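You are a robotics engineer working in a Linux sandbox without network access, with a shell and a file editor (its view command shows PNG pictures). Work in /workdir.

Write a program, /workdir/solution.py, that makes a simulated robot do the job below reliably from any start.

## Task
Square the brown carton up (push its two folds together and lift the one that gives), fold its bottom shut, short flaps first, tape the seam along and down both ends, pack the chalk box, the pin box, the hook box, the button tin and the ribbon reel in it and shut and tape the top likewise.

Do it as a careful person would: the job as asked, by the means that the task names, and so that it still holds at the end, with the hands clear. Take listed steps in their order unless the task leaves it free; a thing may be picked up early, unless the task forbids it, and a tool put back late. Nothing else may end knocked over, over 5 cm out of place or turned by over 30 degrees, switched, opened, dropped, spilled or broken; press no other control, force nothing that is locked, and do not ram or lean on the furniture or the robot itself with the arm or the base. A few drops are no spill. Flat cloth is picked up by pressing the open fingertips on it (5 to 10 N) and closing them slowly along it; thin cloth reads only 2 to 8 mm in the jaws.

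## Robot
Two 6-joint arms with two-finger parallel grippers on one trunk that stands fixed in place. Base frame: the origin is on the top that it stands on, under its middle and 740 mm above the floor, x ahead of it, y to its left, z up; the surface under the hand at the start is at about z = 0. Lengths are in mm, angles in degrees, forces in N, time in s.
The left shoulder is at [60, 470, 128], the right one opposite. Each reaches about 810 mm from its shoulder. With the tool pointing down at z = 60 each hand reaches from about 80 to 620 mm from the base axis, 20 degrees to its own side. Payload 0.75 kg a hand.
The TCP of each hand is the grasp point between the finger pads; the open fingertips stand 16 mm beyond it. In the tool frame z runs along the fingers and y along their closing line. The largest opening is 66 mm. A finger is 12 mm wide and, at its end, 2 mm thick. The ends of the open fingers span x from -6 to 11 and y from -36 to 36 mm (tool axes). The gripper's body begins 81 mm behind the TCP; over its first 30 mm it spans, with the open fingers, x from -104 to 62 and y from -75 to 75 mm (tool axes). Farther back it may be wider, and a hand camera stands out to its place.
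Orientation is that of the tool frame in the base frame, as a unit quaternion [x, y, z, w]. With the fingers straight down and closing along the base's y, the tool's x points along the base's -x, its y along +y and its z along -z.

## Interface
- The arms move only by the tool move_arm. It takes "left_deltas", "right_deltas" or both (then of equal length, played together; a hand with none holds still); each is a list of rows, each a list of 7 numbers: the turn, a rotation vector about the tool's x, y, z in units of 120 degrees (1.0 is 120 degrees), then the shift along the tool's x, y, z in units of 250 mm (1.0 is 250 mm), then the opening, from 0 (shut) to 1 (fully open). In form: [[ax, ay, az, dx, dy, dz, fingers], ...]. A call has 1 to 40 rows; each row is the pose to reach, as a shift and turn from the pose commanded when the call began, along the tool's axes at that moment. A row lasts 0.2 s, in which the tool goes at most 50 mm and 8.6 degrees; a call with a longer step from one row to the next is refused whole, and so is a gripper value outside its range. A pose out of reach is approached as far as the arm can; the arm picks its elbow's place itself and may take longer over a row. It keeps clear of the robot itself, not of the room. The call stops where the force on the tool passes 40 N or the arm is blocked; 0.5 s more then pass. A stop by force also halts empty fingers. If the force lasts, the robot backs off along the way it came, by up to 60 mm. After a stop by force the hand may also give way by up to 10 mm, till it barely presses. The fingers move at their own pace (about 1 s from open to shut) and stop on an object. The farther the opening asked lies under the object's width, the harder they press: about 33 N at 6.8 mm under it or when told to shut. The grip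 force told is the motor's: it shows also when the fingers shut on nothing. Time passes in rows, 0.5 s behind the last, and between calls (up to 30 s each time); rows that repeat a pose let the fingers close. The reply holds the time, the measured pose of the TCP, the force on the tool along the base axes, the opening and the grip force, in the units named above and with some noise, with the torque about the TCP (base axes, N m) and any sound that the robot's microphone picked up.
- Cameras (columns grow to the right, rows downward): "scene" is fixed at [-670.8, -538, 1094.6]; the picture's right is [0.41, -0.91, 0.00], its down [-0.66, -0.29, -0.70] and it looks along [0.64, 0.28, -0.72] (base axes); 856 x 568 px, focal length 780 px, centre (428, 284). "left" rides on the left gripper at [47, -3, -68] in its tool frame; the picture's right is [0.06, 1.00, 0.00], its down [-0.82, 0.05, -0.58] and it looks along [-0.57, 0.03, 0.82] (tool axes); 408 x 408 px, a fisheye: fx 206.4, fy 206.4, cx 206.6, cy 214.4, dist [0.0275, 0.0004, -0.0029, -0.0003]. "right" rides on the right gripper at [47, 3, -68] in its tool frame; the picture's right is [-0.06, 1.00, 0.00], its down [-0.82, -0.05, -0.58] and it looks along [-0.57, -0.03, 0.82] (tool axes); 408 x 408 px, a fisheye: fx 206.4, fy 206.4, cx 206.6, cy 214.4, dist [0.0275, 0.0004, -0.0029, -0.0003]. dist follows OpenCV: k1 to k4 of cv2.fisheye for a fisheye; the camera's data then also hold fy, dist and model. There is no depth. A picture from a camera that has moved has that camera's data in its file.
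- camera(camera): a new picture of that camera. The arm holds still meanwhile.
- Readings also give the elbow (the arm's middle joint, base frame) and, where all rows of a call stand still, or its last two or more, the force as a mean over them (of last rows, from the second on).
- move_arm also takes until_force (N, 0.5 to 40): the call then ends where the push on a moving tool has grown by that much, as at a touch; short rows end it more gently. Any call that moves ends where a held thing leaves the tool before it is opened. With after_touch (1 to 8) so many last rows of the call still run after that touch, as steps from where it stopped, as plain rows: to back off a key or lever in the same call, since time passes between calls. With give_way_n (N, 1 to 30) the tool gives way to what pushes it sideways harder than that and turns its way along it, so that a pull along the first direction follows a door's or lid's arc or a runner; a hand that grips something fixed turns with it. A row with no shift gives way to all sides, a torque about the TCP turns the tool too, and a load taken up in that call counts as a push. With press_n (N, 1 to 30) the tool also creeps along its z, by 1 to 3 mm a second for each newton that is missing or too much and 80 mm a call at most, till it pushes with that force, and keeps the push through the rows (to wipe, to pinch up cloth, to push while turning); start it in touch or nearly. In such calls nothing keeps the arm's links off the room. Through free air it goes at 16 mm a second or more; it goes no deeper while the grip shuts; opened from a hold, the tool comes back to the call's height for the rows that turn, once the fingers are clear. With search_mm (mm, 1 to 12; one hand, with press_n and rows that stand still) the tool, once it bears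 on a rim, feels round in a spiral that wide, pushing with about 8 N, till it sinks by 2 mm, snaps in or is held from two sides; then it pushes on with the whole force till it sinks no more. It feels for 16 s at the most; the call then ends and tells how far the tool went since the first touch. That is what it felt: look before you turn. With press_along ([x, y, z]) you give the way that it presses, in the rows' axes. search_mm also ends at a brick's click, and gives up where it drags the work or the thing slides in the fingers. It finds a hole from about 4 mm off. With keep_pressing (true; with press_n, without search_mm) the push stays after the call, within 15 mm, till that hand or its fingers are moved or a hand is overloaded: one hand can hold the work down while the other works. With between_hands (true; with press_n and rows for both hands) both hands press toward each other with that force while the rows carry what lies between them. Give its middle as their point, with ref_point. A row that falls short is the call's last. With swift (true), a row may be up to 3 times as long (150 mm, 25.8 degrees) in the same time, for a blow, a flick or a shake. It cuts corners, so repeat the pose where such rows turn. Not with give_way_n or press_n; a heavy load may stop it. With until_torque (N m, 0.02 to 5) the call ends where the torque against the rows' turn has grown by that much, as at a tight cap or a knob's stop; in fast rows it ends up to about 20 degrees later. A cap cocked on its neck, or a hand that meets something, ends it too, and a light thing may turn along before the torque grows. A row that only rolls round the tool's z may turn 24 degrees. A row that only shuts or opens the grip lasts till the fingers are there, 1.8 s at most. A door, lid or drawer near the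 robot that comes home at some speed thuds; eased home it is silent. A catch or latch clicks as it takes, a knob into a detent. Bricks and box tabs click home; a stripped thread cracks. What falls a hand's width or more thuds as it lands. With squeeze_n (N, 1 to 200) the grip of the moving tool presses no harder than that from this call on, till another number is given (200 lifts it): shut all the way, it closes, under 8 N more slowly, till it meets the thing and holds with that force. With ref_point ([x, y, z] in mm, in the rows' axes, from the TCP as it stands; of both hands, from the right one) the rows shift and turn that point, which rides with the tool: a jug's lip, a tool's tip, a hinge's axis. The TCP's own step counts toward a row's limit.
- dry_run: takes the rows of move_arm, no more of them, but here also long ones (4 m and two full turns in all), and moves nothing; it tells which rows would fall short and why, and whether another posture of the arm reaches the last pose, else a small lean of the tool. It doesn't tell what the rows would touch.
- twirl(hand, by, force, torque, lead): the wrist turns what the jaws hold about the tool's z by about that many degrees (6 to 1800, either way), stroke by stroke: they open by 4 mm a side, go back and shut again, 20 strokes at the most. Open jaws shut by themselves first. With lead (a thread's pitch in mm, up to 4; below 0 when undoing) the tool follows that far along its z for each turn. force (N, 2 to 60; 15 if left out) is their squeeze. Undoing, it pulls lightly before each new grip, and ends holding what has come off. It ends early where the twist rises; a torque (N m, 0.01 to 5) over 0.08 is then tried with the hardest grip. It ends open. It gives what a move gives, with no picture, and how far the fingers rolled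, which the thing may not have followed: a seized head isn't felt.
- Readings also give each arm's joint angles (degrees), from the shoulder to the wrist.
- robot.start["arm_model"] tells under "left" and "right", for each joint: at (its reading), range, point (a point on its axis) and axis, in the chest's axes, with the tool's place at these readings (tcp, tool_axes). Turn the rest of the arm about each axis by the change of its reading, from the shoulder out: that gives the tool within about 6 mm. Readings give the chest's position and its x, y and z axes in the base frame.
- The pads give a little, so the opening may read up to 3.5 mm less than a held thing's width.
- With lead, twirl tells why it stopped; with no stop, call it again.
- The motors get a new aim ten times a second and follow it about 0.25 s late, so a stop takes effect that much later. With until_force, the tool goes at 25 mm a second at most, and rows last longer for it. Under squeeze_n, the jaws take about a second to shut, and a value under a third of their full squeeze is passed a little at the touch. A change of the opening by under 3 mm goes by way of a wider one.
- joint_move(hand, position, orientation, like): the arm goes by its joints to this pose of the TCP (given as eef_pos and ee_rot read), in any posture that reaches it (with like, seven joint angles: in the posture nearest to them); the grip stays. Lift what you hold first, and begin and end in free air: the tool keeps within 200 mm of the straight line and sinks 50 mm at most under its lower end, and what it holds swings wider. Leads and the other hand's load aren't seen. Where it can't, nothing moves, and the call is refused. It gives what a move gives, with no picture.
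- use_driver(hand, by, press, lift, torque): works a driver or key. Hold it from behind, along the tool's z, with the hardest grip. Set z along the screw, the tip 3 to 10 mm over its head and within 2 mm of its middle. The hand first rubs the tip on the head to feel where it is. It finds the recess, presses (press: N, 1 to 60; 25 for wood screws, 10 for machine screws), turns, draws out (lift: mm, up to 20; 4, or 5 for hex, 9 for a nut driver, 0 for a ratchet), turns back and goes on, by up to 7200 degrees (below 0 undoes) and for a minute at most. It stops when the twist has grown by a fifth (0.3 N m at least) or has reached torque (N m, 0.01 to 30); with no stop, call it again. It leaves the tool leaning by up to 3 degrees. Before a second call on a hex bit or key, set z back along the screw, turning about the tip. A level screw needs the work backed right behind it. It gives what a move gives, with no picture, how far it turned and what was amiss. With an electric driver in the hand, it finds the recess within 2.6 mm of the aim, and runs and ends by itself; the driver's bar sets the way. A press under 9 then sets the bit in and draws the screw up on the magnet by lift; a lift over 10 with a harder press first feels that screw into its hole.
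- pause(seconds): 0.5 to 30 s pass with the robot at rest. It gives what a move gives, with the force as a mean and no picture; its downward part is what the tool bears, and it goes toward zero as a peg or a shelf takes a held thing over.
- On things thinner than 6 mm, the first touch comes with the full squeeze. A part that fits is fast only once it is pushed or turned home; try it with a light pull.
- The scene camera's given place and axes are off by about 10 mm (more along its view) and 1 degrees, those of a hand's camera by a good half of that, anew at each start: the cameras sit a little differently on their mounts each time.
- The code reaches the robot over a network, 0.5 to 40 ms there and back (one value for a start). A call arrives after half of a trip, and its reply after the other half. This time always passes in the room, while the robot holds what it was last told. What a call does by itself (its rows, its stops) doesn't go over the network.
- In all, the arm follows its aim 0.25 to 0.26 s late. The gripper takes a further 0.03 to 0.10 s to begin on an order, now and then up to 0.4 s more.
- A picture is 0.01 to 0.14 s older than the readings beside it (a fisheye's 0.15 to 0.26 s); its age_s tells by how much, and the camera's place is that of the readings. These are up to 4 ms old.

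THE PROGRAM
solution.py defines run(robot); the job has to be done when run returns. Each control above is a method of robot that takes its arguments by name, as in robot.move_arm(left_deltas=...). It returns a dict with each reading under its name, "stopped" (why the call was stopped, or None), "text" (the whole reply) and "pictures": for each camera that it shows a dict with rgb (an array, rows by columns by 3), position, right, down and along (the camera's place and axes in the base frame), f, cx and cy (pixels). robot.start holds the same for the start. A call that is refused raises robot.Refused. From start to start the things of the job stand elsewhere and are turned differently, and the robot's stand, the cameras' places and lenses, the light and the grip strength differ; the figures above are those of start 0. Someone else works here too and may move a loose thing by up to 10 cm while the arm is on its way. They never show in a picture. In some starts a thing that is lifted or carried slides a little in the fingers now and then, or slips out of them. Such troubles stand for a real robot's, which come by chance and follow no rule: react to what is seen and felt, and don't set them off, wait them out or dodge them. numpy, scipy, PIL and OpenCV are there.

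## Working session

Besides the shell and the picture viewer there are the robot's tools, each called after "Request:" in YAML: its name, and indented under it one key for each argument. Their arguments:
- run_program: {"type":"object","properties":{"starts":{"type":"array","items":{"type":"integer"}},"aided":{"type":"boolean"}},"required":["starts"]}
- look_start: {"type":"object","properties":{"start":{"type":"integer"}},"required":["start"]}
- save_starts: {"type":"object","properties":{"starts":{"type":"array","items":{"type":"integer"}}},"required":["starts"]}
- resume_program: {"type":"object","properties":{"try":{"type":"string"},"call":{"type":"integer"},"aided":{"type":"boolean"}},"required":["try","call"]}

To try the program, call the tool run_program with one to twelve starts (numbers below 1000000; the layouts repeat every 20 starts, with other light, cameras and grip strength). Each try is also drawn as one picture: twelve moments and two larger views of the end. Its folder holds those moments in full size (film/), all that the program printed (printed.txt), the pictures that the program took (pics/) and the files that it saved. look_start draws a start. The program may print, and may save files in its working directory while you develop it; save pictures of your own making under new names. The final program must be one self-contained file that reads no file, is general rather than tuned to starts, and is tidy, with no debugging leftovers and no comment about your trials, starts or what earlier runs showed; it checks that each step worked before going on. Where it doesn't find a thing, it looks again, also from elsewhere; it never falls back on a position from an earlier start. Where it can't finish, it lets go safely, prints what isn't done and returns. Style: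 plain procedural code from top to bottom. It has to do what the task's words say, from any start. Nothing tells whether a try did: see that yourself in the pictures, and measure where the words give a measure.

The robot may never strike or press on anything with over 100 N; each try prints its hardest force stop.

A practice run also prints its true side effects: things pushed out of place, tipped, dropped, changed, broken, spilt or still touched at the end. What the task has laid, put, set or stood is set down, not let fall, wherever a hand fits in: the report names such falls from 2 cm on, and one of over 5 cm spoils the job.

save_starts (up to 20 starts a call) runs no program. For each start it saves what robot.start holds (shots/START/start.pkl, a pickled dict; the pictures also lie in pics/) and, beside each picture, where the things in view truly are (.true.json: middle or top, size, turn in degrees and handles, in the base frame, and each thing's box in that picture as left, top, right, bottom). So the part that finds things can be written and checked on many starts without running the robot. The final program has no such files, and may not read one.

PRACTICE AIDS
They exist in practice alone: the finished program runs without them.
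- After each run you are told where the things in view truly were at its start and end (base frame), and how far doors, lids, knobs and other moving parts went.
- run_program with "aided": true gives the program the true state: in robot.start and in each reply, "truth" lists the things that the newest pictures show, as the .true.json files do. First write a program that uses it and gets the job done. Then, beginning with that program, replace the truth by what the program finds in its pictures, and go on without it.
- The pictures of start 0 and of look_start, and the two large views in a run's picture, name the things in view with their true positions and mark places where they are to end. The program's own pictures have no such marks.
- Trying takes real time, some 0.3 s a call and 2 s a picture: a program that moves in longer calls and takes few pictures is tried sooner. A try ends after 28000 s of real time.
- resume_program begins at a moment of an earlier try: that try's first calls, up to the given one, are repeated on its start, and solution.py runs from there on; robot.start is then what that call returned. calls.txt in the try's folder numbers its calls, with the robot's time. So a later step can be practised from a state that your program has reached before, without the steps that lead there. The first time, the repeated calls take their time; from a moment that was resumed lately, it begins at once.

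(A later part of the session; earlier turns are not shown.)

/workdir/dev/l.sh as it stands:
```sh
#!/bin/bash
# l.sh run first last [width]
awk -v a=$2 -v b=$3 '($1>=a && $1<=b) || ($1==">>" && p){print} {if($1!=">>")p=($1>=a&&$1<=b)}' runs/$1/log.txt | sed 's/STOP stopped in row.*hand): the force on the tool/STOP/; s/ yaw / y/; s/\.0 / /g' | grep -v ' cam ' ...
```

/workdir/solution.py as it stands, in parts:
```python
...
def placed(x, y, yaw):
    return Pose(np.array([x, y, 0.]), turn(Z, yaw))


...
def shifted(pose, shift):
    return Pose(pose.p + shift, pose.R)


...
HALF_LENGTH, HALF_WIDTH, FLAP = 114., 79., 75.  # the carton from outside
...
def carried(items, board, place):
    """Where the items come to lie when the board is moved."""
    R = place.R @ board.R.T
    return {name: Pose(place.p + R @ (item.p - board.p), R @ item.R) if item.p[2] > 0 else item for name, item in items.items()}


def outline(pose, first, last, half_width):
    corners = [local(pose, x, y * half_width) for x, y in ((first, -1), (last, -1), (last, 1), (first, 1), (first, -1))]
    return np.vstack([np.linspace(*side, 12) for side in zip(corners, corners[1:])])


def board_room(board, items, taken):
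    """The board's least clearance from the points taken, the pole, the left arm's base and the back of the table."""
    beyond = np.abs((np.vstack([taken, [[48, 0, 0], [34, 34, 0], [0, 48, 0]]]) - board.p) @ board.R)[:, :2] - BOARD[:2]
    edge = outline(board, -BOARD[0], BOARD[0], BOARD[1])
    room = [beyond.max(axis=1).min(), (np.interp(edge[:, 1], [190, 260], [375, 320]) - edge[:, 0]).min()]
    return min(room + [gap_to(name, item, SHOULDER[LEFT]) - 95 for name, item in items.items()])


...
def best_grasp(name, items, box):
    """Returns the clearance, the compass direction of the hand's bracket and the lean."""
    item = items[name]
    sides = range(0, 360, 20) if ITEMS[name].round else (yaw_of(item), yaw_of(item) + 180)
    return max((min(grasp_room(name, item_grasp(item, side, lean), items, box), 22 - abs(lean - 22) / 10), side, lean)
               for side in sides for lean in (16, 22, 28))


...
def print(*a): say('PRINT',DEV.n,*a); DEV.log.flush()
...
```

```bash
cd /workdir; cp dev/final_v12.py solution.py; for d in runs/078*; do echo "== ${d: -3}"; grep -E '>> (!|PRINT|CRASH|whole False|covered False)|BAD' $d/log.txt | cut -c1-210; done
```

```text
== 200
>>   41 item pin box err 0,-6,9 m0.26 BAD
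>>   65 item button tin err 9,-3,0 m0.65 BAD
>>   67 item pin box err 10,-22,85 m0.19 BAD
>>   81 item button tin err 9,-3,0 m0.62 BAD
>>   81 item pin box err 8,-4,-1 m0.83 BAD
>>   181 see carton err 4,-1,5 m0.65 pics 2 val 14,-2,0,0,-1 true -12 -1 -1 0 0 BAD
>>   419 item button tin err 9,-4,0 m0.64 BAD
>>   421 item chalk box err 5,13,0 m0.42 BAD
>>   421 item pin box err 11,11,65 m0.39 BAD
>>   435 item pin box err 8,-4,-1 m0.79 BAD
>>   437 item pin box err 4,16,-1 m0.40 BAD
>>   451 item button tin err 9,-3,0 m0.61 BAD
>>   451 item pin box err 9,-4,-1 m0.78 BAD
>>   459 item button tin err 8,-9,0 m0.47 BAD
>>   459 item hook box err 5,-3,71 m0.20 BAD
>>   459 item ribbon reel err 6,-7,0 m0.63 BAD
>>   459 item pin box err 9,-5,-1 m0.69 BAD
>>   485 item button tin err 9,-4,0 m0.59 BAD
>>   485 item pin box err 9,-4,0 m0.78 BAD
>>   510 item hook box err 13,5,90 m0.48 BAD
>>   510 item pin box err 10,-30,-8 m0.32 BAD
>>   578 item pin box err 9,-15,-3 m0.42 BAD
>> !585 pick:ribbon stopped in row 6 (left hand): the held thing left the tool; the commanded pose is now the measured one heard: thud
>> PRINT 585 Setback: a thing has slipped from the left hand.
>>   602 item pin box err -90,-2,-2 m0.22 BAD
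>> PRINT 602 Setback: an item has been moved.
>> !626 pick:ribbon None heard: thud
>> !627 see_carton stopped in row 4 (left hand): the held thing left the tool; the commanded pose is now the measured one 
>> PRINT 627 Stopped: a thing has slipped from the left hand. Not done: packing it, shutting and taping its top, sliding the board back to its place, putting the tape gun back.
== 201
>>   39 item chalk box err 11,1,1 m0.79 BAD
>>   39 item button tin err 12,0,0 m0.70 BAD
>>   39 item hook box err 10,0,0 m0.86 BAD
>>   39 item ribbon reel err 11,1,0 m0.58 BAD
>>   39 item pin box err 12,0,1 m0.78 BAD
>>   41 item chalk box err 15,4,-12 m0.33 BAD
>>   41 item button tin err 105,13,0 m0.02 BAD
>>   41 item hook box err 3,9,-86 m0.36 BAD
>>   41 item ribbon reel err 11,1,0 m0.61 BAD
>>   41 item pin box err 10,-1,1 m0.81 BAD
>>   64 item chalk box err 10,0,0 m0.85 BAD
>>   64 item button tin err 11,-2,0 m0.65 BAD
>>   64 item hook box err 9,-1,0 m0.81 BAD
>>   64 item ribbon reel err 9,-2,0 m0.78 BAD
>>   64 item pin box err 10,-2,1 m0.77 BAD
>>   66 see carton err 11,2,1 m0.76 pics 1 val 2 true 2 BAD
>>   100 see carton err 12,4,1 m0.63 pics 1 val 2 true 2 BAD
>>   159 see carton err 12,-1,1 m0.77 pics 2 val 92 true 93 BAD
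>>   166 see carton err 18,5,0 m0.75 pics 1 val 83 true 86 BAD
>>   181 see carton err 11,-1,4 m0.71 pics 2 val 9,-1,1,0,-1 true -8 -1 -1 0 -0 BAD
>>   184 see carton err 11,-2,4 m0.73 pics 2 val 9,-1,1,0,-1 true -8 -1 -1 0 -0 BAD
>>   196 see carton err 11,2,3 m0.76 pics 2 val 6,-31,-35,1,-1 true -5 -35 -35 0 -0 BAD
>>   225 see carton err 11,2,2 m0.76 pics 2 val 3,-31,-35,92,94 true -3 -34 -35 94 95 BAD
>>   265 see carton err 11,5,-1 m0.73 pics 1 val -2,92,90,93,92 true 0 90 90 90 90 BAD
>>   390 see carton err 12,2,2 m0.75 pics 2 val 3,1,2,2,0 true 2 0 1 0 0 BAD
>>   393 see carton err 11,2,2 m0.75 pics 2 val 3,1,2,1,0 true 2 0 1 0 0 BAD
>>   405 see carton err 11,2,2 m0.72 pics 2 val 3,-53,-58,1,1 true 2 -57 -57 0 0 BAD
>>   410 item chalk box err 10,-1,0 m0.85 BAD
>>   410 item button tin err 12,-2,0 m0.63 BAD
>>   410 item hook box err 9,-2,1 m0.81 BAD
>>   410 item ribbon reel err 10,-2,0 m0.79 BAD
>>   410 item pin box err 9,-2,1 m0.77 BAD
>>   414 item chalk box err 10,-1,1 m0.81 BAD
>>   418 item chalk box err 22,-5,1 m0.33 BAD
>>   418 item button tin err -88,96,0 m0.00 BAD
>>   418 item hook box err 9,-20,90 m0.22 BAD
>>   418 item ribbon reel err 35,27,0 m0.00 BAD
>>   418 item pin box err 98,-37,-12 m0.32 BAD
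>>   418 item chalk box err 22,-5,1 m0.33 BAD
>>   427 see carton err 11,3,1 m0.81 pics 1 val 2,-59,-59,1,-1 true 0 -57 -57 0 0 BAD
>>   444 item button tin err 12,-2,0 m0.67 BAD
>>   444 item hook box err 9,-1,0 m0.84 BAD
>>   444 item ribbon reel err 10,-1,0 m0.78 BAD
>>   444 item pin box err 11,-2,1 m0.76 BAD
>>   448 item button tin err 10,-3,0 m0.76 BAD
>>   452 item button tin err 11,-3,0 m0.38 BAD
>>   452 item hook box err -3,-12,88 m0.55 BAD
>>   452 item ribbon reel err -2,10,0 m0.03 BAD
>>   452 item button tin err 11,-3,0 m0.38 BAD
>>   461 see carton err 11,3,1 m0.82 pics 1 val 3,-57,-59,1,-1 true 0 -57 -57 0 0 BAD
>>   479 item hook box err 10,-2,0 m0.81 BAD
>>   479 item ribbon reel err 10,-1,0 m0.78 BAD
>>   479 item pin box err 10,-2,1 m0.79 BAD
>>   483 item hook box err 10,-2,1 m0.90 BAD
>>   487 item ribbon reel err 10,0,0 m0.51 BAD
>>   487 item pin box err 9,-3,1 m0.68 BAD
>>   513 item ribbon reel err 10,-1,0 m0.78 BAD
>>   513 item pin box err 11,-2,1 m0.74 BAD
>>   517 item ribbon reel err 10,-1,0 m0.79 BAD
>>   530 see carton err 11,3,1 m0.80 pics 1 val 2,-59,-59,1,-1 true 0 -57 -57 0 0 BAD
>>   547 item pin box err 10,-2,1 m0.77 BAD
>>   564 item pin box err 11,-1,1 m0.74 BAD
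>>   568 item pin box err 9,-2,1 m0.85 BAD
>>   597 see carton err 11,2,2 m0.69 pics 2 val 3,-53,-59,1,0 true 2 -57 -57 0 0 BAD
>>   657 see carton err 11,-1,1 m0.73 pics 1 val 1,58,91,92,92 true 2 47 90 90 90 BAD
>> !675 take_gun stopped in row 8 (right hand): the held thing left the tool; the commanded pose is now the measured one 
>> PRINT 675 Setback: a thing has slipped from the right hand.
>>   786 see carton err 11,0,1 m0.82 pics 1 val 0 true 2 90 90 91 90 BAD
== 202
>>   37 item button tin err 5,9,0 m0.31 BAD
>>   401 item button tin err -79,105,0 m0.04 BAD
>>   401 item hook box err 17,3,2 m0.36 BAD
>>   401 item ribbon reel err 6,24,0 m0.00 BAD
>>   401 item pin box err 97,87,-28 m0.20 BAD
>>   469 item pin box err 10,16,50 m0.09 BAD
>> !724 stow_gun/put_back stopped in row 6 (right hand): the held thing left the tool; the commanded pose is now the measured one 
>> PRINT 724 Setback: a thing has slipped from the right hand.
>> covered False
== 203
>>   41 item button tin err -8,99,0 m0.11 BAD
>>   150 see carton err 15,19,1 m0.72 pics 1 val 79 true 87 BAD
>>   380 item button tin err 95,108,0 m0.06 BAD
>>   380 item hook box err 9,15,-90 m0.23 BAD
>>   380 item ribbon reel err -100,93,0 m0.11 BAD
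>>   380 item pin box err -116,-8,-90 m0.00 BAD
>>   414 item hook box err -5,-90,-30 m0.06 BAD
>>   448 item pin box err 13,15,-90 m0.42 BAD
>> covered False
== 205
>>   41 item button tin err -7,17,0 m0.12 BAD
>>   41 item hook box err -12,-4,0 m0.38 BAD
>>   165 see carton err 15,22,-1 m0.72 pics 1 val 76 true 86 BAD
>>   433 item button tin err 102,-71,0 m0.00 BAD
>>   433 item hook box err 14,-15,-88 m0.11 BAD
>>   433 item ribbon reel err 23,-8,0 m0.07 BAD
>>   433 item pin box err 93,-34,-26 m0.26 BAD
>>   467 item hook box err -8,-12,89 m0.59 BAD
>>   467 item ribbon reel err -14,-1,0 m0.07 BAD
>>   563 item pin box err 1,-15,-1 m0.31 BAD
>> !570 slide_board/slide/drag stopped in row 2 (left hand): the force on the tool passed its limit at 40 N (the readings are from after the stop); the commanded pose is now the measured one 
>>   577 item pin box err 12,-6,89 m0.35 BAD
== 206
>>   41 item pin box err -2,-17,-88 m0.18 BAD
>>   148 see carton err -2,11,1 m0.76 pics 1 val 63 true 65 BAD
>>   163 see carton err -3,-1,6 m0.72 pics 2 val 12,0,3,0,0 true -12 1 -1 0 -0 BAD
>>   166 see carton err -3,-1,6 m0.69 pics 2 val 12,0,2,0,0 true -12 1 -1 0 -0 BAD
>>   411 item pin box err -3,-17,-87 m0.23 BAD
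>>   433 item button tin err -10,-3,0 m0.45 BAD
>>   461 item pin box err -3,-17,-87 m0.25 BAD
>> !468 slide_board/slide/drag stopped in row 2 (left hand): the force on the tool passed its limit at 40 N (the readings are from after the stop); the commanded pose is now the measured one 
>>   475 item pin box err -3,-17,-87 m0.24 BAD
>>   498 item hook box err -52,-13,41 m0.08 BAD
>>   498 item pin box err -60,-112,79 m0.19 BAD
>>   567 item pin box err -116,82,11 m0.14 BAD
== 208
>>   37 item chalk box err 8,3,-88 m0.67 BAD
>>   37 item ribbon reel err 85,104,0 m0.17 BAD
>>   122 see carton err 15,14,0 m0.66 pics 1 val 87 true 93 BAD
>>   129 see carton err 13,5,1 m0.75 pics 1 val 76 true 78 BAD
>>   144 see carton err 6,2,7 m0.86 pics 2 val 13,0,0,0,0 true -12 -0 -2 0 0 BAD
>>   147 see carton err 6,1,7 m0.85 pics 2 val 13,0,0,0,0 true -12 -0 -2 0 0 BAD
>>   397 item hook box err 19,2,0 m0.34 BAD
>>   397 item ribbon reel err -3,25,0 m0.14 BAD
>>   397 item pin box err 2,94,-28 m0.23 BAD
>>   482 item pin box err -2,13,-89 m0.27 BAD
>> covered False
== 209
>>   45 item chalk box err -6,-10,0 m0.42 BAD
>>   45 item button tin err -25,0,0 m0.00 BAD
>>   147 see carton err 11,29,0 m0.71 pics 1 val 76 true 87 BAD
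>>   397 item button tin err -100,-61,0 m0.00 BAD
>>   397 item hook box err 71,102,81 m0.16 BAD
>>   397 item ribbon reel err 64,22,0 m0.03 BAD
>>   397 item pin box err -41,-105,81 m0.00 BAD
>>   431 item hook box err -16,-76,-87 m0.20 BAD
>>   431 item ribbon reel err -17,-69,0 m0.07 BAD
>>   482 item pin box err -99,82,37 m0.00 BAD
== 210
>>   41 item button tin err 4,10,0 m0.12 BAD
>>   66 item button tin err 94,1,0 m0.06 BAD
>>   168 see carton err 19,20,0 m0.72 pics 1 val 77 true 87 BAD
>>   394 item button tin err 99,-1,0 m0.07 BAD
>>   416 item hook box err 1,-29,68 m0.15 BAD
>>   416 item ribbon reel err 101,-86,0 m0.17 BAD
>>   416 item pin box err 79,-74,77 m0.00 BAD
>>   450 item hook box err -5,-27,-2 m0.21 BAD
>>   450 item ribbon reel err -7,8,0 m0.06 BAD
>> !619 slide_board/slide/drag stopped in row 2 (left hand): the force on the tool passed its limit at 40 N (the readings are from after the stop); the commanded pose is now the measured one 
>> PRINT 624 Setback: the board does not slide to its place.
>> PRINT 713 Setback: the board does not slide to its place.
>> !779 slide_board/slide/drag stopped in row 2 (left hand): the force on the tool passed its limit at 40 N (the readings are from after the stop); the commanded pose is now the measured one 
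>> PRINT 800 Stopped: the board does not slide to its place. Not done: packing it, shutting and taping its top, sliding the board back to its place, putting the tape gun back.
== 211
>>   37 item pin box err 7,-13,-89 m0.23 BAD
>>   57 item pin box err 2,-10,-77 m0.24 BAD
>>   73 item pin box err 2,-10,-78 m0.23 BAD
>>   163 see carton err 8,16,1 m0.63 pics 1 val 87 true 93 BAD
>>   185 see carton err 3,1,5 m0.80 pics 2 val 11,-2,2,0,-1 true -12 -0 -2 1 0 BAD
>>   188 see carton err 3,1,6 m0.79 pics 2 val 11,-2,2,1,-1 true -12 -0 -2 1 0 BAD
>>   403 item button tin err 10,-101,0 m0.22 BAD
>>   403 item hook box err -10,4,7 m0.38 BAD
>>   403 item ribbon reel err -4,-12,0 m0.03 BAD
>>   403 item pin box err -14,-83,35 m0.18 BAD
>>   431 item pin box err 2,-10,-78 m0.25 BAD
>>   454 item hook box err -66,-28,37 m0.22 BAD
>>   454 item pin box err -2,15,0 m0.39 BAD
>>   488 item pin box err -1,-11,-90 m0.27 BAD
>>   522 item pin box err 2,-15,0 m0.52 BAD
== 213
>>   37 item chalk box err 0,-2,-89 m0.52 BAD
>>   37 item button tin err 83,43,0 m0.06 BAD
>>   139 see carton err 12,14,0 m0.71 pics 2 val 87 true 93 BAD
>>   146 see carton err 19,23,0 m0.71 pics 1 val 76 true 86 BAD
>>   393 item chalk box err 17,-2,0 m0.43 BAD
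>>   393 item button tin err 97,-74,0 m0.00 BAD
>>   393 item hook box err 2,-23,5 m0.27 BAD
>>   393 item ribbon reel err 21,-3,0 m0.00 BAD
>>   393 item pin box err 93,-28,2 m0.18 BAD
>>   393 item chalk box err 17,-2,0 m0.43 BAD
>>   427 item hook box err -3,10,88 m0.80 BAD
== 219
>>   176 see carton err 10,10,-1 m0.75 pics 1 val 72 true 78 BAD
>>   191 see carton err 4,-1,5 m0.82 pics 2 val 13,-7,-2,1,0 true -12 -9 -3 1 0 BAD
>>   194 see carton err 3,-1,5 m0.85 pics 2 val 13,-9,-2,1,0 true -12 -9 -3 1 0 BAD
>>   406 item chalk box err 8,3,89 m0.51 BAD
>>   406 item button tin err -21,91,0 m0.04 BAD
>>   406 item hook box err -8,-17,86 m0.04 BAD
>>   406 item ribbon reel err -67,-43,0 m0.08 BAD
>>   406 item pin box err -79,83,79 m0.15 BAD
>>   406 item chalk box err 8,3,89 m0.51 BAD
>>   434 item pin box err 3,-19,89 m0.22 BAD
>>   457 item hook box err 20,23,28 m0.10 BAD
>>   457 item ribbon reel err 11,18,0 m0.00 BAD
>>   491 item pin box err 9,-21,-2 m0.26 BAD
>>   525 item pin box err 3,9,-1 m0.45 BAD
>> covered False
```

```bash
cd /workdir; f(){ dev/l.sh $1 $2 $3 400 | grep -v ' item ' | sed -E 's/ c [0-9-]+,[0-9-]+,[0-9-]+ y.*(STOP|$)/ \1/; s/ in [0-9-]+,.*(STOP|$)/ \1/' | cut -c1-${4:-110}; }; echo 200; f 078_start200 574 628; echo 210;  f 078_start210 535 625 100
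```

```text
200
>>   574 see ribbon reel err 7,-4,0 m0.78 pics 2 val  true 
575 pick:ribbon t946 l 242,194,197 e 20,-43,-25 F -2,2,-1 w66 | 
576 pick:ribbon t948 l 161,250,78 e -84,65,-122 F 1,-4,-1 w66 | 
577 pick:ribbon t949 l 157,250,79 e -3,0,2 F -2,1,0 w66 | 
579 pick:ribbon t950 l 161,247,68 e 2,-1,-13 F 1,-1,2 w66 | 
580 pick:ribbon t951 l 159,248,66 e -2,1,-2 F 0,0,2 w66 | 
581 pick:ribbon t955 l 158,249,31 e -1,1,-35 F -1,1,-1 w66 | 
582 pick:ribbon t956 l 157,250,32 e -1,1,0 F 0,-1,-2 w66 | 
583 pick:ribbon t958 l 156,251,32 e -2,1,-2 F 1,0,0 w55 | 
584 pick:ribbon t959 l 155,252,75 e -3,3,40 F -1,0,-3 w55 | 
585 pick:ribbon t961 l 245,187,202 e 87,-62,122 F 1,0,1 w15 | 
>> !585 pick:ribbon stopped in row 6 (left hand): the held thing left the tool; the commanded pose is now the 
>> PRINT 585 Setback: a thing has slipped from the left hand.
586 withdraw t963 l 245,187,202 e 0,0,0 F 0,0,0 w29 | r 232,-400,282 e 0,0,0 F 0,0,0 w66 | 
587 withdraw t964 l 246,187,247 e 1,0,45 F -1,1,-1 w29 | 
588 withdraw t970 l 262,218,298 e 17,31,48 F 1,-2,2 w29 | 
589 withdraw t971 r 231,-401,301 e -1,-1,18 F -2,0,-2 w66 | 
590 withdraw t971 r 231,-401,302 e -1,-1,0 F -2,-1,-3 w66 | 
591 see_goods t974 l 236,216,295 e -24,-4,-5 F -1,2,-2 w66 | 
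593 see_goods t977 l 285,279,289 e 50,65,-6 F 3,-1,2 w66 | 
>>   594 see board err 8,-4,-1 m0.91 pics 2 val  true 
595 see_item:ribbon t981 l 237,177,231 e -47,-103,-58 F 0,0,1 w66 | 
597 see_item:ribbon t984 l 269,236,223 e 31,61,-6 F 3,-2,1 w66 | 
>>   598 see ribbon reel err 7,-4,0 m0.77 pics 2 val  true 
599 pick:ribbon t986 l 247,186,203 e -21,-51,-21 F 0,1,2 w66 | 
600 pick:ribbon t988 l 224,208,86 e -21,23,-114 F 1,-1,1 w66 | 
601 pick:ribbon t988 l 222,209,81 e -1,1,-4 F 0,-1,1 w66 | 
603 withdraw t990 l 222,210,81 e 0,0,0 F 1,-1,2 w66 | r 232,-401,304 e 0,0,0 F 0,0,0 w66 | 
604 withdraw t992 l 221,211,240 e -1,2,159 F 0,1,-2 w66 | 
605 withdraw t997 l 259,222,294 e 37,13,44 F -2,2,-2 w66 | 
606 withdraw t998 r 231,-402,322 e -1,-1,18 F -1,0,-3 w66 | 
607 withdraw t998 r 230,-402,323 e -1,-1,-1 F -1,0,-2 w66 | 
608 see_goods t1001 l 235,216,291 e -25,-4,-9 F -2,2,-2 w66 | 
610 see_goods t1004 l 285,279,284 e 50,66,-12 F 3,-1,1 w66 | 
>>   611 see board err 8,-3,-1 m0.88 pics 2 val  true 
612 see_item:ribbon t1008 l 223,224,223 e -61,-55,-66 F 0,0,2 w66 | 
614 see_item:ribbon t1012 l 260,273,216 e 35,48,-8 F 2,-2,1 w66 | 
>>   615 see ribbon reel err 7,-4,0 m0.74 pics 2 val  true 
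616 pick:ribbon t1014 l 243,190,195 e -18,-82,-26 F -2,2,-1 w66 | 
617 pick:ribbon t1016 l 194,271,76 e -51,86,-124 F 2,-1,0 w66 | 
618 pick:ribbon t1017 l 196,271,81 e 2,0,5 F 2,-2,-1 w66 | 
620 pick:ribbon t1018 l 196,272,70 e 0,0,-11 F 0,-1,2 w66 | 
621 pick:ribbon t1019 l 195,272,64 e -1,1,-6 F 0,2,1 w66 | 
622 pick:ribbon t1023 l 196,272,32 e 0,0,-34 F 0,0,0 w66 | 
623 pick:ribbon t1024 l 195,272,32 e -1,1,0 F 2,-2,-2 w66 | 
624 pick:ribbon t1026 l 194,274,32 e -2,2,-2 F 1,-1,0 w54 | 
625 pick:ribbon t1027 l 191,276,76 e -5,5,41 F 0,0,-2 w54 | 
626 pick:ribbon t1029 l 246,189,202 e 50,-83,123 F -2,3,-1 w55 | 
>> !626 pick:ribbon None heard: thud
627 see_carton t1030 r 241,-374,322 e 9,28,-3 F 1,0,1 w66 | 
>> !627 see_carton stopped in row 4 (left hand): the held thing left the tool; the commanded pose is now the m
>> PRINT 627 Stopped: a thing has slipped from the left hand. Not done: packing it, shutting and taping its to
628 withdraw t1031 l 247,188,203 e 0,0,0 F 1,-1,0 w31 | r 240,-375,322 e 0,-1,0 F 1,0,1 w66 | 
210
535 place:ribbon t887 l 188,17,56 e 0,0,-20 F -1,4,-1 w55 | 
536 place:ribbon t888 l 188,17,56 e 0,0,0 F 1,-2,0 w55 | 
537 place:ribbon t890 l 188,17,56 e 0,0,-1 F 0,1,0 w66 | 
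538 place:ribbon t892 l 192,3,196 e 4,-14,139 F 1,-6,1 w66 | 
>> 530-539 place:ribbon t892 
540 lies_in t897 l 193,-6,208 e 2,-13,3 F 2,-5,1 w66 | 
>>   541 lies_in ribbon reel True true True -4,34,46 31 [32.0, 60.0]
542 see_goods t900 l 151,205,296 e -43,208,81 F 2,-3,1 w66 | 
544 see_goods t903 l 222,237,289 e 70,27,-6 F -1,2,-1 w66 | 
>>   545 see board err 5,-2,0 m0.86 pics 2 val  true 
546 slide_board t906 l 131,254,110 e -92,17,-175 F 0,-3,0 w62 | B 130,262 163 
548 drag t907 l 131,255,104 e -3,-2,-4 F 0,0,1 w62 | B 130,262 163 
549 drag t908 l 131,255,56 e -2,-2,-42 F 0,0,1 w62 | B 130,262 163 
550 drag t909 l 135,257,47 e 3,3,-8 F 1,0,1 w62 | B 130,262 163 
551 drag t912 l 137,255,29 e 3,-1,-18 F 0,0,4 w62 | B 130,262 163 
552 drag t912 l 136,256,29 e 0,0,0 F 2,-3,10 w62 | B 130,262 163 
553 drag t913 l 136,256,29 e 3,-1,3 F 2,-1,17 w62 | B 130,262 163 
554 drag t914 l 139,261,30 e 5,4,5 F -2,-7,14 w62 | B 132,265 163 
555 drag t915 l 143,266,29 e 0,-2,4 F -2,-6,14 w63 | B 134,267 163 
556 drag t915 l 143,267,29 e -3,-6,5 F -3,-6,16 w62 | B 134,267 163 
557 drag t917 l 144,272,95 e -3,-2,71 F 2,-1,-2 w62 | B 134,267 163 
558 see_goods t919 l 174,200,287 e 30,-67,187 F -1,2,-2 w66 | B 134,267 163 
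560 see_goods t922 l 237,252,283 e 62,53,-7 F 2,-2,2 w66 | B 134,267 163 
>>   561 see board err 4,-2,0 m0.88 pics 2 val  true 
562 slide_board t926 l 138,263,107 e -98,9,-179 F 1,-3,0 w62 | B 134,267 163 
564 drag t927 l 138,263,100 e 1,1,-8 F 0,-1,1 w62 | B 134,267 163 
565 drag t928 l 137,262,50 e 0,-1,-48 F -1,-1,1 w62 | B 134,267 163 
566 drag t929 l 137,263,47 e 0,1,-3 F 0,0,0 w62 | B 134,267 163 
567 drag t932 l 137,263,29 e 0,1,-19 F 1,0,4 w62 | B 134,267 163 
568 drag t932 l 137,263,29 e 0,0,0 F 0,1,13 w62 | B 134,267 163 
569 drag t933 l 137,263,29 e 0,1,3 F -2,2,18 w62 | B 134,267 163 
570 drag t934 l 139,263,29 e 2,1,4 F -5,-2,16 w63 | B 134,267 163 
571 drag t934 l 143,264,29 e -2,-3,4 F -5,-4,15 w63 | B 136,268 163 
572 drag t935 l 144,266,29 e -3,-4,4 F -4,-5,16 w62 | B 136,268 163 
573 drag t936 l 143,271,94 e -6,-1,69 F 0,0,-2 w62 | B 136,268 163 
574 see_goods t939 l 177,201,292 e 32,-65,193 F -1,2,-2 w66 | B 136,268 163 
576 see_goods t942 l 237,252,282 e 62,54,-7 F 2,-1,1 w66 | B 136,268 163 
>>   577 see board err 4,-2,0 m0.89 pics 2 val  true 
578 slide_board t945 l 141,264,107 e -94,11,-179 F 1,-2,0 w62 | B 136,268 163 
580 drag t946 l 140,265,99 e 0,2,-8 F 0,1,1 w62 | B 136,268 163 
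581 drag t947 l 140,263,50 e 0,0,-47 F 0,-1,0 w62 | B 136,268 163 
582 drag t948 l 140,262,47 e 0,-1,-4 F 0,0,2 w62 | B 136,268 163 
583 drag t951 l 139,263,29 e -1,0,-19 F 0,-2,5 w62 | B 136,268 163 
584 drag t952 l 139,263,29 e 0,0,0 F -2,-1,15 w62 | B 136,268 163 
585 drag t952 l 139,263,29 e -1,0,3 F -2,1,14 w62 | B 136,268 163 
586 drag t953 l 140,263,29 e 1,1,4 F -5,-2,14 w63 | B 136,268 163 
587 drag t954 l 144,265,29 e -1,-2,4 F -2,-4,12 w62 | B 136,268 163 
588 drag t954 l 144,265,29 e -3,-4,4 F -4,-4,18 w63 | B 136,268 163 
589 drag t956 l 143,270,95 e -5,-1,72 F 1,0,-2 w62 | B 136,268 163 
590 see_goods t958 l 172,202,291 e 28,-64,192 F -2,2,-2 w66 | B 136,268 163 
592 see_goods t961 l 239,252,282 e 63,54,-8 F 3,-2,1 w66 | B 136,268 163 
>>   593 see board err 5,-2,0 m0.89 pics 2 val  true 
594 slide_board t964 l 137,264,105 e -98,11,-181 F 0,-2,0 w62 | B 136,268 163 
596 drag t966 l 138,263,100 e -2,0,-8 F 0,0,2 w62 | B 136,268 163 
597 drag t966 l 139,263,51 e 0,0,-46 F 0,-1,1 w62 | B 136,268 163 
598 drag t967 l 140,262,47 e 1,0,-4 F 0,0,2 w62 | B 136,268 163 
599 drag t970 l 141,264,29 e 1,1,-19 F 1,0,4 w62 | B 136,268 163 
600 drag t971 l 141,264,29 e 0,0,0 F 0,3,10 w62 | B 136,268 163 
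601 drag t971 l 141,264,29 e 1,1,3 F -1,3,17 w62 | B 136,268 163 
602 drag t972 l 141,264,29 e 1,1,5 F -2,-3,17 w62 | B 136,268 163 
603 drag t973 l 143,264,29 e -1,-2,5 F -4,-3,12 w62 | B 136,268 163 
604 drag t974 l 143,264,29 e -3,-5,4 F -5,-4,17 w62 | B 136,268 163 
605 drag t975 l 143,268,96 e -4,-4,73 F 0,-1,-1 w62 | B 136,268 163 
606 see_goods t977 l 175,197,288 e 32,-68,189 F -1,2,-2 w66 | B 136,268 163 
608 see_goods t980 l 237,251,281 e 62,52,-8 F 3,-3,1 w66 | B 136,268 163 
>>   609 see board err 5,-2,0 m0.89 pics 2 val  true 
610 slide_board t988 l 140,263,105 e -95,10,-180 F 1,-2,1 w62 | B 136,268 163 
612 drag t990 l 139,262,98 e -1,-1,-9 F 0,-1,2 w62 | B 136,268 163 
613 drag t990 l 138,262,51 e -1,-1,-47 F 0,0,1 w62 | B 136,268 163 
614 drag t991 l 140,262,46 e 2,0,-5 F 0,-1,1 w62 | B 136,268 163 
615 drag t994 l 140,262,31 e 0,-1,-17 F 0,-1,5 w62 | B 136,268 163 
616 drag t995 l 140,262,31 e 0,0,0 F 1,-3,9 w62 | B 136,268 163 
617 drag t995 l 140,262,31 e 0,-1,3 F 0,0,16 w62 | B 136,268 163 
618 drag t996 l 142,249,30 e 2,-14,5 F -2,9,25 w63 | B 138,256 163 
619 drag t997 l 142,248,30 e 0,4,6 F 0,1,9 w62 | B 138,255 163 
>> !619 slide_board/slide/drag stopped in row 2 (left hand): the force on the tool passed its limit 
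620 drag t998 l 142,255,94 e 0,6,64 F 0,-1,-1 w62 | B 138,255 163 
621 see_goods t1004 l 161,177,293 e 18,-71,193 F -2,3,-2 w66 | B 138,255 163 
623 see_goods t1006 l 228,225,284 e 66,49,-11 F 2,-2,3 w66 | B 138,255 163 
>>   624 see board err 4,-3,0 m0.89 pics 2 val  true 
>> PRINT 624 Setback: the board does not slide to its place.
625 withdraw t1008 l 228,225,284 e 0,0,0 F 2,-3,1 w66 | r 231,-398,281 e 0,0,0 F -1,-1,0 w66 | 
```

```bash
cd /workdir; export OMP_NUM_THREADS=1; grep -E '^[0-9]+ (drag|slide_board)' runs/078_start210/log.txt | awk '$1>380' | sed -E 's/^([0-9]+) .* l ([-0-9,]+) e .* F ([-0-9,]+) w.* B ([-0-9,]+) ([-0-9]+).*/\1 \2 F\3 B\4 \5/' | awk '{k=$4" "$5; if(k!=p) printf "%s | ", $0; p=k}'; echo; python3 - <<'E'
exec(open('/workdir/solution.py').read())
box=placed(196-4,-14,13); board=placed(136+4,268-2,163); items={'pin box':shifted(placed(66+4,344-2,170),Z*12)}
taken = outline(box, -HALF_LENGTH, HALF_LENGTH, HALF_WIDTH + 10); name='pin box'
def worth(place, items):
    room = min(25, board_room(place, items, taken))
    return room if room < 3 else min(room + 10, best_grasp(name, items, box)[0])
print('now',worth(board,items),board_room(board,items,taken),best_grasp(name,items,box))
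for y in range(195,301,15):
    print(y,' '.join(f"{board_room(placed(x,y,163),carried(items,board,placed(x,y,163)),taken):4.0f}/{best_grasp(name,carried(items,board,placed(x,y,163)),box)[0]:3.0f}" for x in range(115,251,15)))
E
```

```text
393 138,242,105 F1,-3,-1 B137,249 165 | 394 slide_board cam left c 197,-17,47 yaw 13 v 0,0,100 fB=90 fT=-58 lB=93 lW=90 rB=93  | 395 138,242,99 F1,-1,1 B137,249 165 | 401 133,260,30 F2,-5,12 B131,261 163 | 402 130,265,29 F3,-6,13 B130,262 163 | 406 slide_board/see_goods cam left c 197,-17,47 yaw 13 v 0,0,100 bT=-57 fB=90 fT=-58 lW=90  | 408 slide_board/see_goods cam left in 197,-17,8 yaw 13.0 bT=-57 fB=90 fT=-58  | 546 131,254,110 F0,-3,0 B130,262 163 | 547 slide_board cam left c 195,-13,47 yaw 13 v 0,0,100 fB=90 fT=-58 lB=92 lW=90 rB=92  | 548 131,255,104 F0,0,1 B130,262 163 | 554 139,261,30 F-2,-7,14 B132,265 163 | 555 143,266,29 F-2,-6,14 B134,267 163 | 559 slide_board/see_goods cam left c 195,-13,47 yaw 13 v 0,0,100 bT=-57 fB=90 fT=-58 lW=90  | 561 slide_board/see_goods cam left in 195,-13,8 yaw 13.0 bT=-57 fB=90 fT=-58  | 562 138,263,107 F1,-3,0 B134,267 163 | 563 slide_board cam left in 195,-13,8 yaw 13.0 fB=90 fT=-58 lB=92 rB=92  | 564 138,263,100 F0,-1,1 B134,267 163 | 571 143,264,29 F-5,-4,15 B136,268 163 | 575 slide_board/see_goods cam left c 195,-13,47 yaw 13 v 0,0,100 bT=-57 fB=90 fT=-58 lW=90  | 577 slide_board/see_goods cam left in 195,-13,8 yaw 13.0 bT=-57 fB=90 fT=-58  | 578 141,264,107 F1,-2,0 B136,268 163 | 579 slide_board cam left in 195,-13,8 yaw 13.0 fB=90 fT=-58 lB=92 rB=92  | 580 140,265,99 F0,1,1 B136,268 163 | 591 slide_board/see_goods cam left c 195,-13,47 yaw 13 v 0,0,100 bT=-57 fB=90 fT=-58 lW=90  | 593 slide_board/see_goods cam left in 195,-13,8 yaw 13.0 bT=-57 fB=90 fT=-58  | 594 137,264,105 F0,-2,0 B136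,268 163 | 595 slide_board cam left in 195,-13,8 yaw 13.0 fB=90 fT=-58 lB=92 rB=92  | 596 138,263,100 F0,0,2 B136,268 163 | 607 slide_board/see_goods cam left c 195,-13,47 yaw 13 v 0,0,100 bT=-57 fB=90 fT=-58 lW=90  | 609 slide_board/see_goods cam left in 195,-13,8 yaw 13.0 bT=-57 fB=90 fT=-58  | 610 140,263,105 F1,-2,1 B136,268 163 | 611 slide_board cam left in 195,-13,8 yaw 13.0 fB=90 fT=-58 lB=92 rB=92  | 612 139,262,98 F0,-1,2 B136,268 163 | 618 142,249,30 F-2,9,25 B138,256 163 | 619 142,248,30 F0,1,9 B138,255 163 | 622 slide_board/see_goods cam left c 195,-13,47 yaw 13 v 0,0,100 bT=-57 fB=90 fT=-58 lW=90  | 624 slide_board/see_goods cam left in 195,-13,8 yaw 13.0 bT=-57 fB=90 fT=-58 rB=92  | 634 144,248,109 F1,-2,0 B138,255 163 | 635 slide_board cam left c 195,-13,47 yaw 13 v 0,0,100 fB=90 fT=-58 lB=92 lW=90 rB=92  | 636 142,249,102 F0,-1,1 B138,255 163 | 642 144,262,30 F0,-6,10 B140,268 163 | 647 slide_board/see_goods cam left c 195,-13,47 yaw 13 v 0,0,100 bT=-57 fB=90 fT=-58 lW=90  | 649 slide_board/see_goods cam left in 195,-13,8 yaw 13.0 bT=-57 fB=90 fT=-58  | 650 143,264,106 F0,-3,0 B140,268 163 | 651 slide_board cam left c 195,-13,47 yaw 13 v 0,0,100 fB=90 fT=-58 lB=92 lW=90 rB=92  | 652 144,263,100 F0,-1,1 B140,268 163 | 660 145,266,29 F-3,-6,17 B141,270 163 | 663 slide_board/see_goods cam left c 195,-13,47 yaw 13 v 0,0,100 bT=-57 fB=90 fT=-58 lW=90  | 665 slide_board/see_goods cam left in 195,-13,8 yaw 13.0 bT=-57 fB=90 fT=-58  | 666 144,266,107 F1,-2,0 B141,270 163 | 667 slide_board cam left c 195,-13,47 yaw 13 v 0,0,100 fB=90 fT=-58 lB=92 lW=90 rB=92  | 668 144,265,101 F0,1,0 B141,270 163 | 679 slide_board/see_goods cam left c 195,-13,47 yaw 13 v 0,0,100 bT=-57 fB=90 fT=-58 lW=90  | 681 slide_board/see_goods cam left in 195,-13,8 yaw 13.0 bT=-57 fB=90 fT=-58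  | 682 144,265,105 F1,-2,0 B141,270 163 | 683 slide_board cam left c 195,-13,47 yaw 13 v 0,0,100 fB=90 fT=-58 lB=92 lW=90 rB=92  | 684 144,264,100 F-1,0,2 B141,270 163 | 695 slide_board/see_goods cam left c 195,-13,47 yaw 13 v 0,0,100 bT=-57 fB=90 fT=-58 lW=90  | 697 slide_board/see_goods cam left in 195,-13,8 yaw 13.0 bT=-57 fB=90 fT=-58  | 698 143,263,106 F0,-2,0 B141,270 163 | 699 slide_board cam left c 195,-13,47 yaw 13 v 0,0,100 fB=90 fT=-58 lB=92 lW=90 rB=92  | 700 143,264,98 F0,0,2 B141,270 163 | 711 slide_board/see_goods cam left c 195,-13,47 yaw 13 v 0,0,100 bT=-57 fB=90 fT=-58 lW=90  | 713 slide_board/see_goods cam left in 195,-13,8 yaw 13.0 bT=-57 fB=90 fT=-58  | 723 141,263,108 F1,-3,0 B141,270 163 | 724 slide_board cam left c 195,-13,47 yaw 13 v 0,0,100 fB=90 fT=-58 lB=92 lW=90 rB=92  | 725 142,262,102 F-2,0,2 B141,270 163 | 736 slide_board/see_goods cam left c 195,-13,47 yaw 13 v 0,0,100 bT=-57 fB=90 fT=-58 lW=90  | 738 slide_board/see_goods cam left in 195,-13,8 yaw 13.0 bT=-57 fB=90 fT=-58  | 739 144,267,105 F1,-3,1 B141,270 163 | 740 slide_board cam left c 195,-13,47 yaw 13 v 0,0,100 fB=90 fT=-58 lB=92 lW=90 rB=92  | 741 144,266,100 F0,0,2 B141,270 163 | 752 slide_board/see_goods cam left c 195,-13,47 yaw 13 v 0,0,100 bT=-57 fB=90 fT=-58 lW=90  | 754 slide_board/see_goods cam left in 195,-13,8 yaw 13.0 bT=-57 fB=90 fT=-58  | 755 147,264,108 F0,-2,0 B141,270 163 | 756 slide_board cam left c 195,-13,47 yaw 13 v 0,0,100 fB=90 fT=-58 lB=92 lW=90 rB=92  | 757 146,263,102 F0,0,0 B141,270 163 | 768 slide_board/see_goods cam left c 195,-13,47 yaw 13 v 0,0,100 bT=-57 fB=90 fT=-58 lW=90  | 770 slide_board/see_goods cam left in 195,-13,8 yaw 13.0 bT=-57 fB=90 fT=-58  | 771 145,265,107 F1,-1,1 B141,270 163 | 772 slide_board cam left c 195,-13,47 yaw 13 v 0,0,100 fB=90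 fT=-58 lB=92 lW=90 rB=92  | 773 144,265,100 F0,0,1 B141,270 163 | 779 145,261,30 F0,-2,6 B141,267 163 | 782 slide_board/see_goods cam left c 195,-13,47 yaw 13 v 0,0,100 bT=-57 fB=90 fT=-58 lW=90  | 784 slide_board/see_goods cam left in 195,-13,8 yaw 13.0 bT=-57 fB=90 fT=-58 rB=92  | 785 146,264,107 F1,-2,1 B141,267 163 | 786 slide_board cam left c 195,-13,47 yaw 13 v 0,0,100 fB=90 fT=-58 lB=92 lW=90 rB=92  | 787 144,263,100 F0,0,1 B141,267 163 | 798 slide_board/see_goods cam left c 195,-13,47 yaw 13 v 0,0,100 bT=-57 fB=90 fT=-58 lW=90  | 800 slide_board/see_goods cam left in 195,-13,8 yaw 13.0 bT=-57 fB=90 fT=-58  | 
now -23.892896865755247 8.318910608893319 (np.float64(-23.892896865755247), np.float64(170.0), 28)
195  -15/  9  -14/ 11  -17/ 13  -23/ 16  -21/ 19  -24/ 21  -36/ 21  -51/ 21  -66/ 22  -81/ 22
210   -1/  3   -7/  6   -6/  8   -8/ 11  -14/ 14  -28/ 18  -43/ 21  -58/ 21  -73/ 21  -88/ 22
225    9/ -2    7/  0    1/  3    2/  7  -13/ 10  -28/ 13  -43/ 17  -58/ 21  -73/ 21  -88/ 21
240   17/-12   17/ -7   16/ -2    2/  2  -13/  5  -28/  9  -43/ 13  -58/ 17  -73/ 21  -88/ 21
255   23/-26   21/-20   17/-12    2/ -3  -13/  1  -28/  5  -43/  9  -58/ 13  -73/ 18  -88/ 21
270    9/-41    6/-33    4/-24    2/-12  -13/ -5  -28/ -4  -43/ -1  -58/  5  -73/ 12  -88/ 19
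285   -6/-54   -9/-45  -11/-33  -12/-21  -13/-20  -28/-19  -43/-15  -58/ -9  -73/ -1  -88/  9
300  -21/-66  -23/-54  -26/-41  -27/-34  -26/-35  -28/-34  -43/-29  -58/-22  -73/-12  -88/ -1
```

View /workdir/runs/078_start210/film/11_1242s.png

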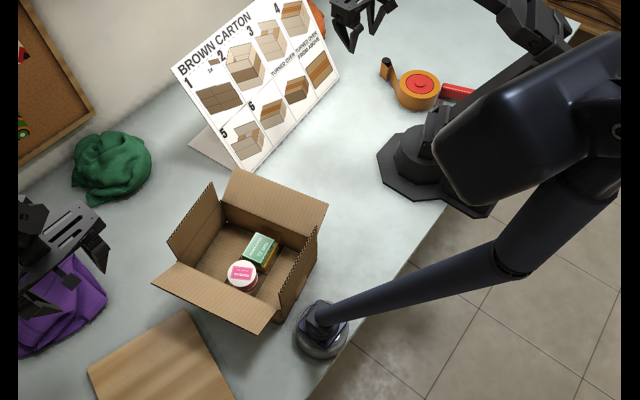

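```bash
cd /workdir; ls; wc -l src/*.py solution.py; cmp solution.py dev/final_v12.py && echo same
```

```text
__pycache__
dev
pics
runs
shots
solution.py
src
start0
   417 src/p1.py
   563 src/p2.py
   943 src/p3.py
  1923 solution.py
  3846 total
same
```

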